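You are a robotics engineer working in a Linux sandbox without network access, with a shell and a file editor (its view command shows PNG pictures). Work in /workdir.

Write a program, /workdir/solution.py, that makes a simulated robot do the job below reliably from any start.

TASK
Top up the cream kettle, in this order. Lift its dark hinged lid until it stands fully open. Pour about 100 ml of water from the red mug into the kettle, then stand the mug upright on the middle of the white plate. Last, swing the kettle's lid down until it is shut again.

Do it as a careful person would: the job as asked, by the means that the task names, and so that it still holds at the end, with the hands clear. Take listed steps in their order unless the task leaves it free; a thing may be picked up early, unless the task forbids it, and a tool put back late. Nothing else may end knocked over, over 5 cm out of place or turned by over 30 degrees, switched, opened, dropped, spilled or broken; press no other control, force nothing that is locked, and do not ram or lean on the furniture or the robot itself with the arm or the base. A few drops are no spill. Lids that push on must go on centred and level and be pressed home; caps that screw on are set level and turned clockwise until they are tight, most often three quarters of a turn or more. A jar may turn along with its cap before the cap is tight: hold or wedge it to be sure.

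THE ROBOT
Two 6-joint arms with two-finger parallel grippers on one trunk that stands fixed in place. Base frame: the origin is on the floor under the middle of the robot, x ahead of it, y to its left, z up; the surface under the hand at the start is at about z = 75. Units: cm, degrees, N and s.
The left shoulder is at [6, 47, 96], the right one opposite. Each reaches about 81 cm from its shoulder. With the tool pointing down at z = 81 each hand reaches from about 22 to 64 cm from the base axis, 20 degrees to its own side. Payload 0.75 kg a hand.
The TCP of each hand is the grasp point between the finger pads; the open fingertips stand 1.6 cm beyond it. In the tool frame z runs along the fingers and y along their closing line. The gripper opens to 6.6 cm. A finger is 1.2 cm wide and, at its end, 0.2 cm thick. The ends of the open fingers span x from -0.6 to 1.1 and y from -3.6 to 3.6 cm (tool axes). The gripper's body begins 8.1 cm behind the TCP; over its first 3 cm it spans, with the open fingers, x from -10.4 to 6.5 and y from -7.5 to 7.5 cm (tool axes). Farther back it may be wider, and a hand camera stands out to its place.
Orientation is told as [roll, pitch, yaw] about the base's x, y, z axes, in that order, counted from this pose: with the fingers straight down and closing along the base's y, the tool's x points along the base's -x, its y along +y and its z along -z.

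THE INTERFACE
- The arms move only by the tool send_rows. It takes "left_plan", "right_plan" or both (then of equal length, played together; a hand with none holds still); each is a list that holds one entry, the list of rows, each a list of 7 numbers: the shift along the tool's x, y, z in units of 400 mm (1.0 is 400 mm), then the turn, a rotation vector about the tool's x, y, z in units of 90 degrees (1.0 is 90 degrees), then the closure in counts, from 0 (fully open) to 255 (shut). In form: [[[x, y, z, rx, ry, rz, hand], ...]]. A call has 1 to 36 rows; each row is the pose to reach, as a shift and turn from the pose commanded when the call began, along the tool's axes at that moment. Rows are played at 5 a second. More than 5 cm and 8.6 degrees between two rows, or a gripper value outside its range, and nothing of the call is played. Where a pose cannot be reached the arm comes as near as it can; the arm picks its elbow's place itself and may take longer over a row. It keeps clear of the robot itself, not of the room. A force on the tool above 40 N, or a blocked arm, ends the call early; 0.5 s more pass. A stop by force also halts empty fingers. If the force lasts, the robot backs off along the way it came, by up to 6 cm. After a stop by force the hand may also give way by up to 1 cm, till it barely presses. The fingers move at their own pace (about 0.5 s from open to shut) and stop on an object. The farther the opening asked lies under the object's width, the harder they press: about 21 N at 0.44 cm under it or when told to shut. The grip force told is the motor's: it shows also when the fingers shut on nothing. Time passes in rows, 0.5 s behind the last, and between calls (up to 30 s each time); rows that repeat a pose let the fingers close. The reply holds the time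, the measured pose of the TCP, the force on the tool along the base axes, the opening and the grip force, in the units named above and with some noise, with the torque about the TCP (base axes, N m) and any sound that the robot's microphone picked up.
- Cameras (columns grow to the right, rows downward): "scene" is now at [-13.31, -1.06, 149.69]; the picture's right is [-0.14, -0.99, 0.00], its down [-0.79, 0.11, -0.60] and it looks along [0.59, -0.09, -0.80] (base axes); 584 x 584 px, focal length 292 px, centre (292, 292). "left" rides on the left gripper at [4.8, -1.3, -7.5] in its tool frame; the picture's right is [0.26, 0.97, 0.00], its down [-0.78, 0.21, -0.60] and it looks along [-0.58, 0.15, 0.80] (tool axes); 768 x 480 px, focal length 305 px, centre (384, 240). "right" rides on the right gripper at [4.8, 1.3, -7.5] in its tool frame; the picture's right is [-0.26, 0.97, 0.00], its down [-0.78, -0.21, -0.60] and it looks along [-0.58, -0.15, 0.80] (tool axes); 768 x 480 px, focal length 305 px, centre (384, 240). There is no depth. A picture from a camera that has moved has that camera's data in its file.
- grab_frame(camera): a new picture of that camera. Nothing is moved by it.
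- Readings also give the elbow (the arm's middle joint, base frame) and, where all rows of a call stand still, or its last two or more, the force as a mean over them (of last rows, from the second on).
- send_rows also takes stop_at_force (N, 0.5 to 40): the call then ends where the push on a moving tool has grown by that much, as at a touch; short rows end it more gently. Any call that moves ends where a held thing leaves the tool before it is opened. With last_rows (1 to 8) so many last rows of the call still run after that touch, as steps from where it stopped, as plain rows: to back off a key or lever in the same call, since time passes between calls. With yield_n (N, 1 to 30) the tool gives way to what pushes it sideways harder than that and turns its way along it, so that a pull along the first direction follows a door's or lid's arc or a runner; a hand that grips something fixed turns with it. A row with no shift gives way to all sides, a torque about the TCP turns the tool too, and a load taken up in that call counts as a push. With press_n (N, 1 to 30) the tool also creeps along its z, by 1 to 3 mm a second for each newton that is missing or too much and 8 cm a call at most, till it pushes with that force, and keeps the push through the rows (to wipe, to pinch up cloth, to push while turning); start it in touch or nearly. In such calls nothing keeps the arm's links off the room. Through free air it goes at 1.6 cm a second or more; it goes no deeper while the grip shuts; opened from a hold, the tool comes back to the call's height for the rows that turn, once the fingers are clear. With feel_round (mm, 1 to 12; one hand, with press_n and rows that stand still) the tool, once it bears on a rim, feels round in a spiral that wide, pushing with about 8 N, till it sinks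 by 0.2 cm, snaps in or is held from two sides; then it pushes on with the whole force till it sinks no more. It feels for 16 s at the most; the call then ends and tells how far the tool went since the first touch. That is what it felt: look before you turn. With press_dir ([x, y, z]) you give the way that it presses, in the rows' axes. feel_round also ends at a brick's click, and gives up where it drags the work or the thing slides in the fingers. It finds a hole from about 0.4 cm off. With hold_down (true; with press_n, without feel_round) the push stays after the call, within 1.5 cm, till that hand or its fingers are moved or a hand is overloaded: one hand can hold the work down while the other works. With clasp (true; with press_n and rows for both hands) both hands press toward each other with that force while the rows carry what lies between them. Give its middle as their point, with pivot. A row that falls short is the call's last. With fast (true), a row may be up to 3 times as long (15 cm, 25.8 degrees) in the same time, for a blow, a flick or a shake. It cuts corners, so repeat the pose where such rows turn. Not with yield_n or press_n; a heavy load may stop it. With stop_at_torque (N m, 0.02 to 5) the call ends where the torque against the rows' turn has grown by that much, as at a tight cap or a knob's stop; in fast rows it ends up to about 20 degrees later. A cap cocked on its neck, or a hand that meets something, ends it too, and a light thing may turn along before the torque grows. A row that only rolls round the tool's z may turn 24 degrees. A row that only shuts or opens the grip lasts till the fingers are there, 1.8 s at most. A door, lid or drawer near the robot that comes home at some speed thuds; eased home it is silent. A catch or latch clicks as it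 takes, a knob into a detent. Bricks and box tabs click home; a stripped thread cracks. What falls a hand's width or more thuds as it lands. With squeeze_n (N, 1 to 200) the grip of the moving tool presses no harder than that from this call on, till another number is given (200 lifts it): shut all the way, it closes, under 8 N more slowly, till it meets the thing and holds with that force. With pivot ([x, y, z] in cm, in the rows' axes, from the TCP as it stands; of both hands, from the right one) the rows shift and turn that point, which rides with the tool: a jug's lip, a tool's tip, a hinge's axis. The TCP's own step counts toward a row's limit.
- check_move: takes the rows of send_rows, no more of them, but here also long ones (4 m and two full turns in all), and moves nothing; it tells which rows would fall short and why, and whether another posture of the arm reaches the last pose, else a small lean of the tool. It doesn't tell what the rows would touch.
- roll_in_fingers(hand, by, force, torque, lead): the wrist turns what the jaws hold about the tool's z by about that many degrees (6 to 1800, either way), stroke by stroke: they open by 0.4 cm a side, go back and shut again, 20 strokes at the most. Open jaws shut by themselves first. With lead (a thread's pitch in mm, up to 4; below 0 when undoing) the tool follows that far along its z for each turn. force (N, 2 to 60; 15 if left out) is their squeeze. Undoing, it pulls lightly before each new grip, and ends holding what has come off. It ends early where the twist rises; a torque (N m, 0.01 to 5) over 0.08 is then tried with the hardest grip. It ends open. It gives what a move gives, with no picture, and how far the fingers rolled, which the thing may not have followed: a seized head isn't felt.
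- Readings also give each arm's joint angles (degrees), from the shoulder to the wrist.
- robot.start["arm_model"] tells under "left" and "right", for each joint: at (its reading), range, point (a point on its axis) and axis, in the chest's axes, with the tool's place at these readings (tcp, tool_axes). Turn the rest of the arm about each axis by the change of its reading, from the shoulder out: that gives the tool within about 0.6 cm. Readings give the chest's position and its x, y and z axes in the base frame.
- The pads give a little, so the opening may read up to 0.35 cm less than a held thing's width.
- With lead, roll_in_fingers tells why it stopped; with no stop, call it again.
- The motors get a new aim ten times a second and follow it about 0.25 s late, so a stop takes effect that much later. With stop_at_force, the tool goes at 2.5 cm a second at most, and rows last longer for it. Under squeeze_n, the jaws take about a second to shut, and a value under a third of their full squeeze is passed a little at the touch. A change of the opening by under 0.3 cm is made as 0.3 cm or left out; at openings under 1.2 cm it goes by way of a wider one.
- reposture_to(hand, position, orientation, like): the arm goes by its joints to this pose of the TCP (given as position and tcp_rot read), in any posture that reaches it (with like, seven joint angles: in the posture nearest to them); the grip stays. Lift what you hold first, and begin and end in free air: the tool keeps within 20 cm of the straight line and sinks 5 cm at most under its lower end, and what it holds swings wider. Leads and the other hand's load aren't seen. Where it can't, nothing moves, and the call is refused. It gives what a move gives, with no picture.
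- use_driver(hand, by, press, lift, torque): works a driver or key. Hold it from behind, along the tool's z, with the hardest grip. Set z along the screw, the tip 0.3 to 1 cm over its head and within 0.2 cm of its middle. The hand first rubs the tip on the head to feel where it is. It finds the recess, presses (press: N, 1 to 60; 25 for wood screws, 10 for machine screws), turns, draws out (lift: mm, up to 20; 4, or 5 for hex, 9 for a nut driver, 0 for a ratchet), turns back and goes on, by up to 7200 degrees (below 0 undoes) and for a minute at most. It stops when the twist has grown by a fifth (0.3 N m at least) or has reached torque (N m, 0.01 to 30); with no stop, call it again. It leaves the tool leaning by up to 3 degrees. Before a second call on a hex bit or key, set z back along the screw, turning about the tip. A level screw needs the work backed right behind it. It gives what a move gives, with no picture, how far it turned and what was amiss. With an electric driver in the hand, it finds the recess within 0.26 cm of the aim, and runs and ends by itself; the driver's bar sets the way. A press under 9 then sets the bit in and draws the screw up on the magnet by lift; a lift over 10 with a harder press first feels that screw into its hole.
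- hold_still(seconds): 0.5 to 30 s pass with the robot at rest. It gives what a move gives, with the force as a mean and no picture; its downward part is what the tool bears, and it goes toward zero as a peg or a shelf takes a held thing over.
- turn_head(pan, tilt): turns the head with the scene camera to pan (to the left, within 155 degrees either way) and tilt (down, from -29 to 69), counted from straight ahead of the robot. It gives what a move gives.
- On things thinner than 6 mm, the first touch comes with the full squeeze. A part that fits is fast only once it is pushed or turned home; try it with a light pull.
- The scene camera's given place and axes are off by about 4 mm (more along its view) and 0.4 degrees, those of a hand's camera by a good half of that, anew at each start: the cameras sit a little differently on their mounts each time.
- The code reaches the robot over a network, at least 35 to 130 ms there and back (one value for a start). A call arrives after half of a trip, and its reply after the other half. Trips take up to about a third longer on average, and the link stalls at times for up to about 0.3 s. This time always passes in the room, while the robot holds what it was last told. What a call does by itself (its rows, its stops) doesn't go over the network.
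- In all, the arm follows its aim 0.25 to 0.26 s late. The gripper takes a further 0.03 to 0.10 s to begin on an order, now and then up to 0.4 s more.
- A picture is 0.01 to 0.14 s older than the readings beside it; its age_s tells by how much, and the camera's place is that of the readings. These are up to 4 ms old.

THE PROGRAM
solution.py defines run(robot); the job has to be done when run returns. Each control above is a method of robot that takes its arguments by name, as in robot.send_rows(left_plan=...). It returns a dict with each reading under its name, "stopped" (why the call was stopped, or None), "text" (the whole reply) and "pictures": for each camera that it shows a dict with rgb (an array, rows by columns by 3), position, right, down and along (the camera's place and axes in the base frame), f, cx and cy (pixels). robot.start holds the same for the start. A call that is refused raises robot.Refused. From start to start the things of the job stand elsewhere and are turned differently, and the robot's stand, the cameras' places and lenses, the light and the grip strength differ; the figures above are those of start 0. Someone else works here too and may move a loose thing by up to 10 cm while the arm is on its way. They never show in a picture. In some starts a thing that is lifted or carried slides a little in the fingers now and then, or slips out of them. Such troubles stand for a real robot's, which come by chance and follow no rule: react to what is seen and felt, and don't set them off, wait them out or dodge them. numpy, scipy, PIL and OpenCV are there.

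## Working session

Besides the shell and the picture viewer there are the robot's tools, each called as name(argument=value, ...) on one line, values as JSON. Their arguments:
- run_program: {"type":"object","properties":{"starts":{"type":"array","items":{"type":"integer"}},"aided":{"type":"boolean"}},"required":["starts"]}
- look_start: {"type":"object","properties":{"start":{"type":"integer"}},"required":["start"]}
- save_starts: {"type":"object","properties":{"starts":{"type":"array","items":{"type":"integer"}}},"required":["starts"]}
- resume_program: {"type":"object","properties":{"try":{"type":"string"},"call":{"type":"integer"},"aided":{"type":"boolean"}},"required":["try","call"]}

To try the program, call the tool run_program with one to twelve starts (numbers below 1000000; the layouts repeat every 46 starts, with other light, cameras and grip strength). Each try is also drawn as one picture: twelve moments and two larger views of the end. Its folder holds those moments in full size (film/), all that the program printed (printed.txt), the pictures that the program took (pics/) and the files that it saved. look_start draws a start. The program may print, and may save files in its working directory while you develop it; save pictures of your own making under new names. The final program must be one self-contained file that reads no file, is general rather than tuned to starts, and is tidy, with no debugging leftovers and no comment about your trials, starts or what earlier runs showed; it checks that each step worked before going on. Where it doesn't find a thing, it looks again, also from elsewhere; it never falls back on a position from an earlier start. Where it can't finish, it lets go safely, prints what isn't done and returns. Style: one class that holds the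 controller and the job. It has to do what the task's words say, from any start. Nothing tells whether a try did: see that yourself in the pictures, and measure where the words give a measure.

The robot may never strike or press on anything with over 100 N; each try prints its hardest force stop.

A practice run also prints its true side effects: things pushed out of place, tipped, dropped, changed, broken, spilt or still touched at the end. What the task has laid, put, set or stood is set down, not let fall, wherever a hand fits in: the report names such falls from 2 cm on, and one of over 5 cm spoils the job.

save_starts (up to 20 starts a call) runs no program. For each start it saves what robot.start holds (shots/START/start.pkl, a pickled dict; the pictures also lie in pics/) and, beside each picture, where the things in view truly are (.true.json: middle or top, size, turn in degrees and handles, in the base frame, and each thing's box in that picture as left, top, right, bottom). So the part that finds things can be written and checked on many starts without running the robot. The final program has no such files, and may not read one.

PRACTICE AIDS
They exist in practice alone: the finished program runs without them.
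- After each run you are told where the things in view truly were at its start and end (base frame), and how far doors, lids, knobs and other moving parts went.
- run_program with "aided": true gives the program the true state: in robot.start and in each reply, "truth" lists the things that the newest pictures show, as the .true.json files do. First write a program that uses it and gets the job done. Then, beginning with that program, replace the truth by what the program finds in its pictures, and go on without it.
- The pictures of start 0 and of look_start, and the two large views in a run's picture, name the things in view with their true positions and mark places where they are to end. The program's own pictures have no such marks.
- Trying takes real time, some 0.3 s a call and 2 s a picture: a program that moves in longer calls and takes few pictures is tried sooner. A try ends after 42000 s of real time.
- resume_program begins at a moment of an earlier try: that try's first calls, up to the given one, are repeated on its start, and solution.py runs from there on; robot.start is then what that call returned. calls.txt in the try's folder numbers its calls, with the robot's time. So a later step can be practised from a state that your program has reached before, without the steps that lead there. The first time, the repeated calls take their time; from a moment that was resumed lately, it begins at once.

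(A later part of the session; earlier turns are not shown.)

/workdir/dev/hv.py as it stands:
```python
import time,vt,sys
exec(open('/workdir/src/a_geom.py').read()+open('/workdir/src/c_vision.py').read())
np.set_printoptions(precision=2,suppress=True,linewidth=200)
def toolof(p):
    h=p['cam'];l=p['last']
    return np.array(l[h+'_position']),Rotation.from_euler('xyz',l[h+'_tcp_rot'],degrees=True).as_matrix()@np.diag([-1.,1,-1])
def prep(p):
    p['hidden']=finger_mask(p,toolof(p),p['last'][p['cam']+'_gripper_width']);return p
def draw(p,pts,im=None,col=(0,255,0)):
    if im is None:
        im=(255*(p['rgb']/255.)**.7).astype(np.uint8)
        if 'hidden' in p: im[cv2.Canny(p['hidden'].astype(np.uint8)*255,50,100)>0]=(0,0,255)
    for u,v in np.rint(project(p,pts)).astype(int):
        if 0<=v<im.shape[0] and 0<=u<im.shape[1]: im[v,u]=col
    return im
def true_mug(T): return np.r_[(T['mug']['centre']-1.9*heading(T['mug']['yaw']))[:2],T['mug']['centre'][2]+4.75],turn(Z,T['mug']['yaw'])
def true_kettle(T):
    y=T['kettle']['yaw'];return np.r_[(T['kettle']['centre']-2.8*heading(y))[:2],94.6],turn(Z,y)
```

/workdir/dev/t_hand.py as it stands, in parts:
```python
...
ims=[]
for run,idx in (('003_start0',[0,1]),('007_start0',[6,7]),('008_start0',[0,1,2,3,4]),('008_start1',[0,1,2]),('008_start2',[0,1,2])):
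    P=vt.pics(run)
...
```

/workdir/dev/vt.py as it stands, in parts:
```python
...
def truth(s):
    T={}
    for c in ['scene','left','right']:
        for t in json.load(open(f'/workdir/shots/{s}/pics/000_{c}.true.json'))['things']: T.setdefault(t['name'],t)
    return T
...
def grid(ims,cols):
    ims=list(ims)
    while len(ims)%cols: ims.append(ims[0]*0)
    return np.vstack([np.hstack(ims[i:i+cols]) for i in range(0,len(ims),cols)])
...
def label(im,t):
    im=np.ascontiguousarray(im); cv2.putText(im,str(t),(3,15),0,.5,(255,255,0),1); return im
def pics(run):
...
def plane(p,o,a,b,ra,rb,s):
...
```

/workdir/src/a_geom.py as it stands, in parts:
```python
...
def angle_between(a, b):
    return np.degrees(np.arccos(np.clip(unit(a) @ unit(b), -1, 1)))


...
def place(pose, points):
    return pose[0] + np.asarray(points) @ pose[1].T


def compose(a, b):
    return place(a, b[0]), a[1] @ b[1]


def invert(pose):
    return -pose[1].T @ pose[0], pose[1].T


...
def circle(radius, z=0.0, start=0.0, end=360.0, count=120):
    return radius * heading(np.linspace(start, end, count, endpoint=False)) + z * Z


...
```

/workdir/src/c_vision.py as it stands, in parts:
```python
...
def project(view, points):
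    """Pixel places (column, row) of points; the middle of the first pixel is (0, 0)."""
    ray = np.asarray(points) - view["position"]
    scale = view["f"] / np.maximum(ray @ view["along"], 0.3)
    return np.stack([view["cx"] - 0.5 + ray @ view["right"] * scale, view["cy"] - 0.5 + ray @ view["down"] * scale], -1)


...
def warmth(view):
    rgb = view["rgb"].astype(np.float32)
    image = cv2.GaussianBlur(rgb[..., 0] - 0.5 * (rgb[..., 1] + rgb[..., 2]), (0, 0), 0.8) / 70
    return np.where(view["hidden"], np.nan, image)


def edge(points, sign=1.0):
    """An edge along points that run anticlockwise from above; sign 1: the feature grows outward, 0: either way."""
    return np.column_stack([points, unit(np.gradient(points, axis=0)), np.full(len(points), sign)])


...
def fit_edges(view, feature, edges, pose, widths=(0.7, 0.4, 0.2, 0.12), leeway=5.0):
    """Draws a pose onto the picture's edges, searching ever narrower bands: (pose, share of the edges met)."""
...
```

View /workdir/v/a.png

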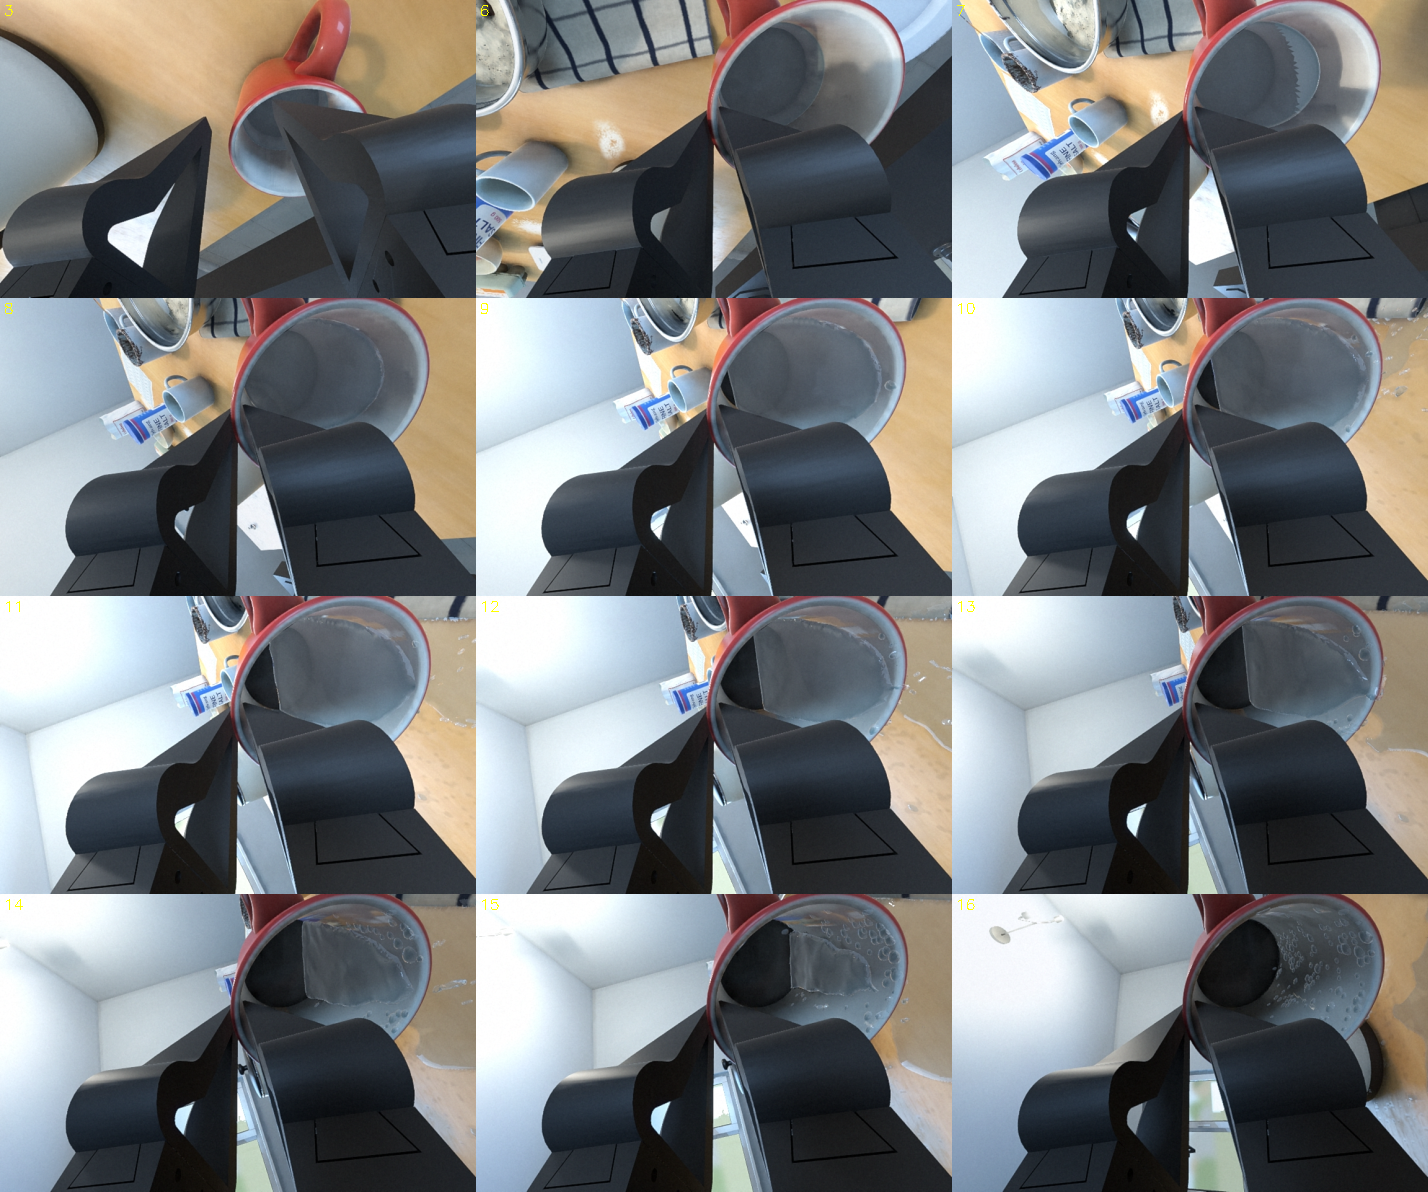

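```bash
cd /workdir/dev; cat > w1.py <<'E'
from hv import *
ims=[]
for run in ('008_start0','008_start2'):
    P=vt.pics(run)
    for i in range(5,17):
        p=prep(P[i]);tool=toolof(p)
        guess=compose(tool,(np.array([0,3.7,-.8]),np.diag([-1.,1,-1])))
        f=warmth(p);b,q=fit_edges(p,f,edge(circle(3.8)),guess,widths=(1.0,.6,.3,.15,.08),leeway=30)
        rel=compose(invert(tool),b)
        print(run,i,rel[0],rel[1][:,2],round(q,2),'tilt',round(angle_between(b[1][:,2],Z),1),p['T']['mug']['tilt'],'cam',place(invert(b),p['position']))
        if i in (6,9,11,13,16):
            a=np.radians(np.arange(-60,240,.6));zz=np.arange(0,-10,-.03)
            pts=np.stack(np.broadcast_arrays(3.5*np.cos(a)[None],3.5*np.sin(a)[None],zz[:,None]),-1)
            uv=project(p,place(b,pts)).astype(np.float32)
            im=cv2.remap(p['rgb'],uv[...,0],uv[...,1],cv2.INTER_CUBIC);im=(255*(im/255.)**.6).astype(np.uint8)
            for z in range(10): im[int(z/.03),::8]=(255,255,0)
            im2=vt.plane(p,place(b,[0,0,-8.6]),b[1][:,1],-b[1][:,0],(-5,5),(-5,5),33.4)
            ims.append(vt.label(np.hstack([im,cv2.resize(im2,(334,334))]),f'{run} {i}'))
vt.out(vt.grid([ims[k//2+5*(k%2)] for k in range(10)],2))
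E
python3 w1.py
```

```text
008_start0 5 [ 0.08  3.45 -0.99] [-0.03  0.02 -1.  ] 0.49 tilt 1.7 3 cam [-4.84 -2.38  6.33]
008_start0 6 [ 0.06  3.39 -1.11] [-0.03  0.03 -1.  ] 0.48 tilt 2.1 1 cam [-4.84 -2.39  6.26]
008_start0 7 [ 0.11  3.39 -1.11] [-0.03  0.02 -1.  ] 0.49 tilt 30.6 28 cam [-4.8  -2.33  6.24]
008_start0 8 [ 0.13  3.38 -1.15] [-0.03  0.02 -1.  ] 0.49 tilt 46.4 44 cam [-4.79 -2.3   6.19]
008_start0 9 [ 0.12  3.34 -1.25] [-0.03  0.02 -1.  ] 0.51 tilt 56.2 53 cam [-4.78 -2.28  6.13]
008_start0 10 [ 0.13  3.34 -1.22] [-0.03  0.02 -1.  ] 0.49 tilt 61.2 58 cam [-4.77 -2.27  6.12]
008_start0 11 [ 0.15  3.35 -1.27] [-0.03  0.02 -1.  ] 0.51 tilt 66.9 64 cam [-4.75 -2.28  6.08]
008_start0 12 [ 0.15  3.35 -1.21] [-0.03  0.02 -1.  ] 0.51 tilt 70.8 68 cam [-4.76 -2.25  6.13]
008_start0 13 [ 0.14  3.35 -1.21] [-0.03  0.01 -1.  ] 0.5 tilt 76.1 73 cam [-4.74 -2.24  6.15]
008_start0 14 [ 0.18  3.33 -1.23] [-0.03  0.01 -1.  ] 0.5 tilt 80.7 78 cam [-4.73 -2.23  6.17]
008_start0 15 [ 0.17  3.33 -1.22] [-0.03  0.01 -1.  ] 0.5 tilt 85.4 83 cam [-4.72 -2.22  6.16]
008_start0 16 [ 0.18  3.34 -1.23] [-0.03  0.01 -1.  ] 0.5 tilt 99.7 97 cam [-4.72 -2.21  6.17]
008_start2 5 [ 0.3   3.84 -0.22] [ 0.06  0.02 -1.  ] 0.55 tilt 3.6 4 cam [-3.95 -2.77  7.52]
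008_start2 6 [ 0.29  3.81 -0.28] [ 0.06  0.03 -1.  ] 0.54 tilt 4.8 5 cam [-3.97 -2.83  7.43]
008_start2 7 [ 0.29  3.81 -0.29] [ 0.07  0.03 -1.  ] 0.55 tilt 31.4 30 cam [-3.9  -2.82  7.44]
008_start2 8 [ 0.26  3.81 -0.35] [ 0.07  0.02 -1.  ] 0.52 tilt 46.7 45 cam [-3.89 -2.8   7.44]
008_start2 9 [ 0.32  3.82 -0.35] [ 0.07  0.02 -1.  ] 0.52 tilt 56.5 55 cam [-3.9  -2.76  7.43]
008_start2 10 [ 0.29  3.81 -0.36] [ 0.07  0.02 -1.  ] 0.51 tilt 61.3 59 cam [-3.91 -2.75  7.4 ]
008_start2 11 [ 0.27  3.81 -0.37] [ 0.07  0.02 -1.  ] 0.51 tilt 66.7 65 cam [-3.93 -2.75  7.37]
008_start2 12 [ 0.3   3.81 -0.41] [ 0.07  0.02 -1.  ] 0.51 tilt 70.6 69 cam [-3.93 -2.73  7.37]
008_start2 13 [ 0.3   3.77 -0.44] [ 0.07  0.02 -1.  ] 0.49 tilt 76.3 74 cam [-3.92 -2.77  7.32]
008_start2 14 [ 0.28  3.81 -0.46] [ 0.06  0.02 -1.  ] 0.51 tilt 81.3 79 cam [-3.95 -2.75  7.29]
008_start2 15 [ 0.29  3.81 -0.47] [ 0.07  0.02 -1.  ] 0.51 tilt 86.4 84 cam [-3.94 -2.75  7.29]
008_start2 16 [ 0.32  3.79 -0.4 ] [ 0.06  0.   -1.  ] 0.52 tilt 99.3 98 cam [-3.99 -2.63  7.38]
```

View /workdir/v/a.png

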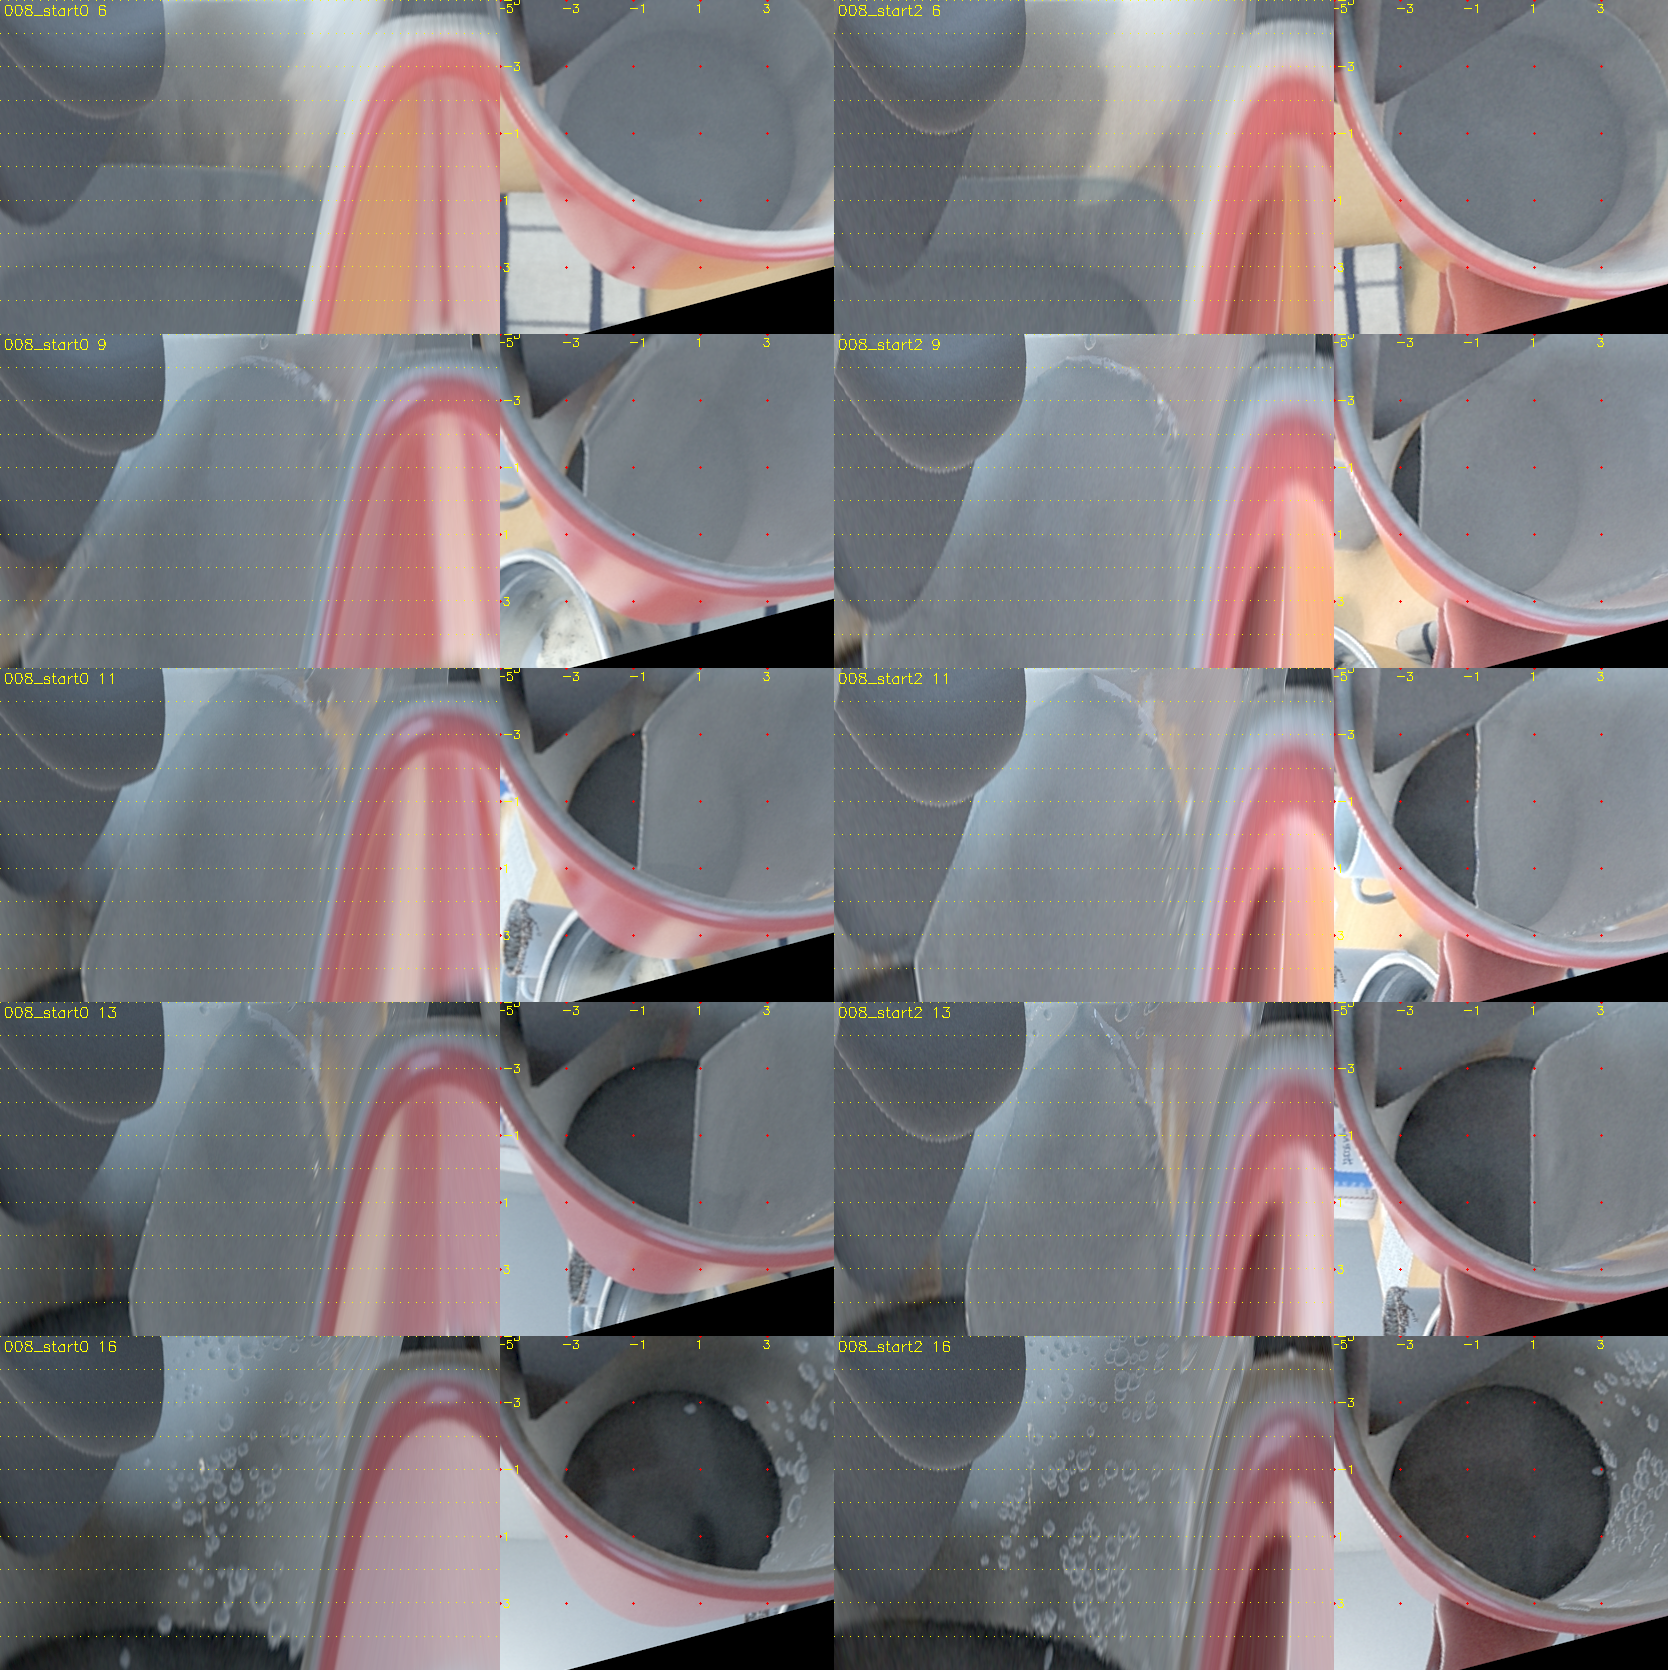

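```bash
cd /workdir/dev; cat > k1.py <<'E'
from hv import *
ims=[]
for run,idx in (('003_start0',[2,5,6]),('005_start0',[0,1]),('007_start0',[0,1,2,3,4,5]),('006_start0',[-2])):
    P=vt.pics(run)
    for i in idx:
        p=P[i]
        if p['cam']=='scene': continue
        ims.append(vt.label(cv2.resize((255*(p['rgb']/255.)**.7).astype(np.uint8),None,fx=.7,fy=.7,interpolation=cv2.INTER_AREA),f"{run} {i} lid {p['T']['kettle lid']['now']}"))
vt.out(vt.grid(ims,3))
print({vt.truth(s)['mug']['foot_top_z'][0] for s in range(36)},{tuple(vt.truth(s)['kettle']['size']) for s in range(36)})
E
python3 k1.py
```

```text
Traceback (most recent call last):
  File "/workdir/dev/k1.py", line 6, in <module>
    p=P[i]
      ~^^^
IndexError: list index out of range
```

View /workdir/v/a.png

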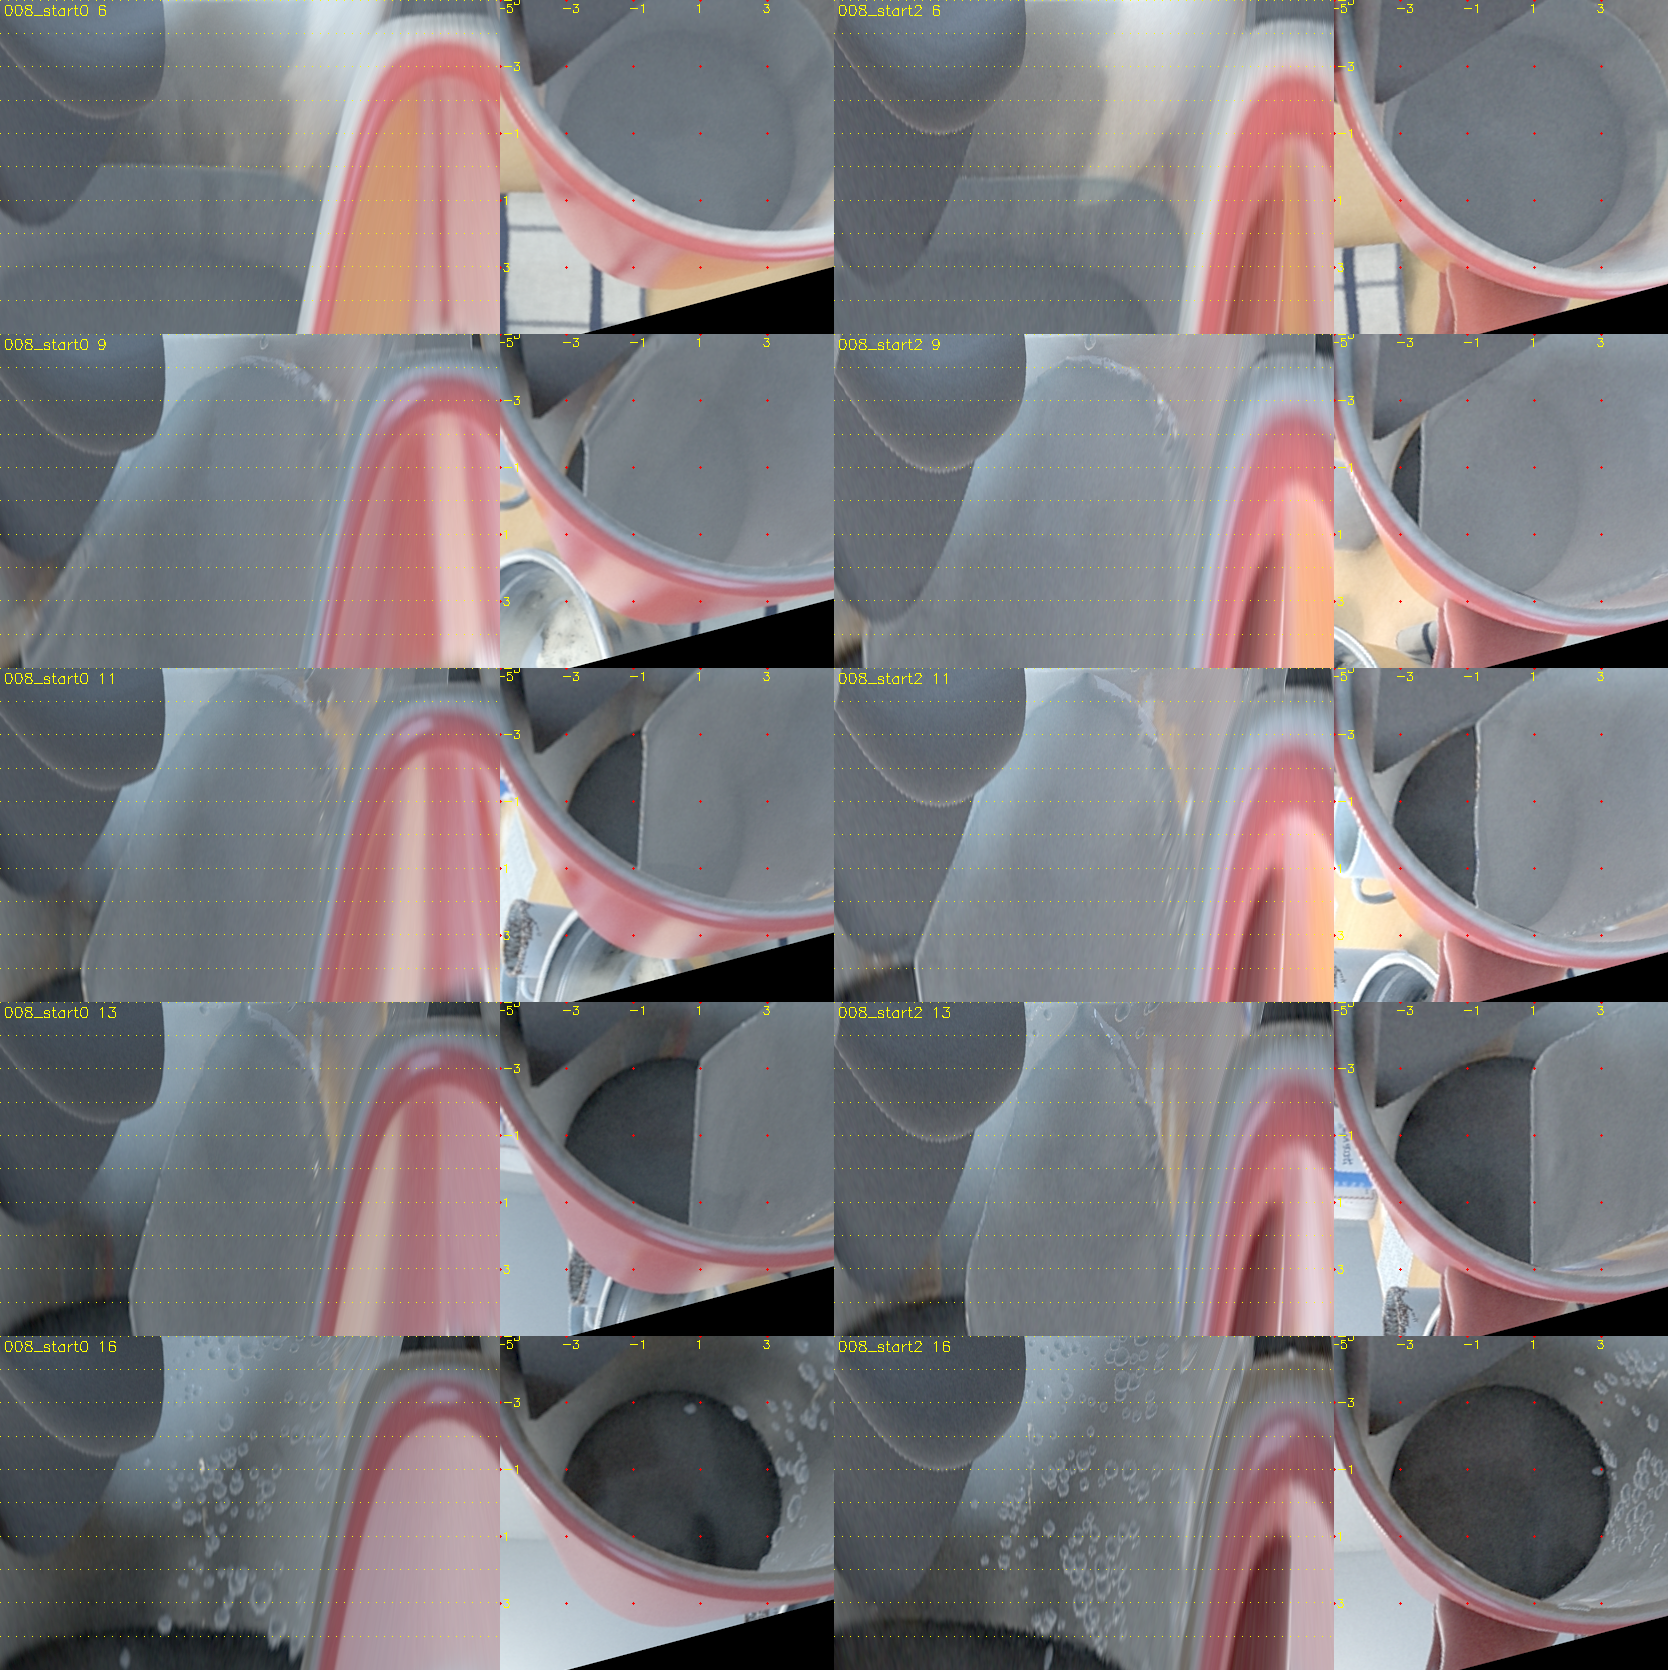

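```bash
cd /workdir/dev; sed -i "s/,('006_start0',\[-2\])//" k1.py; python3 k1.py
```

```text
{75.0} {(21.9, 15.6, 19.6)}
```

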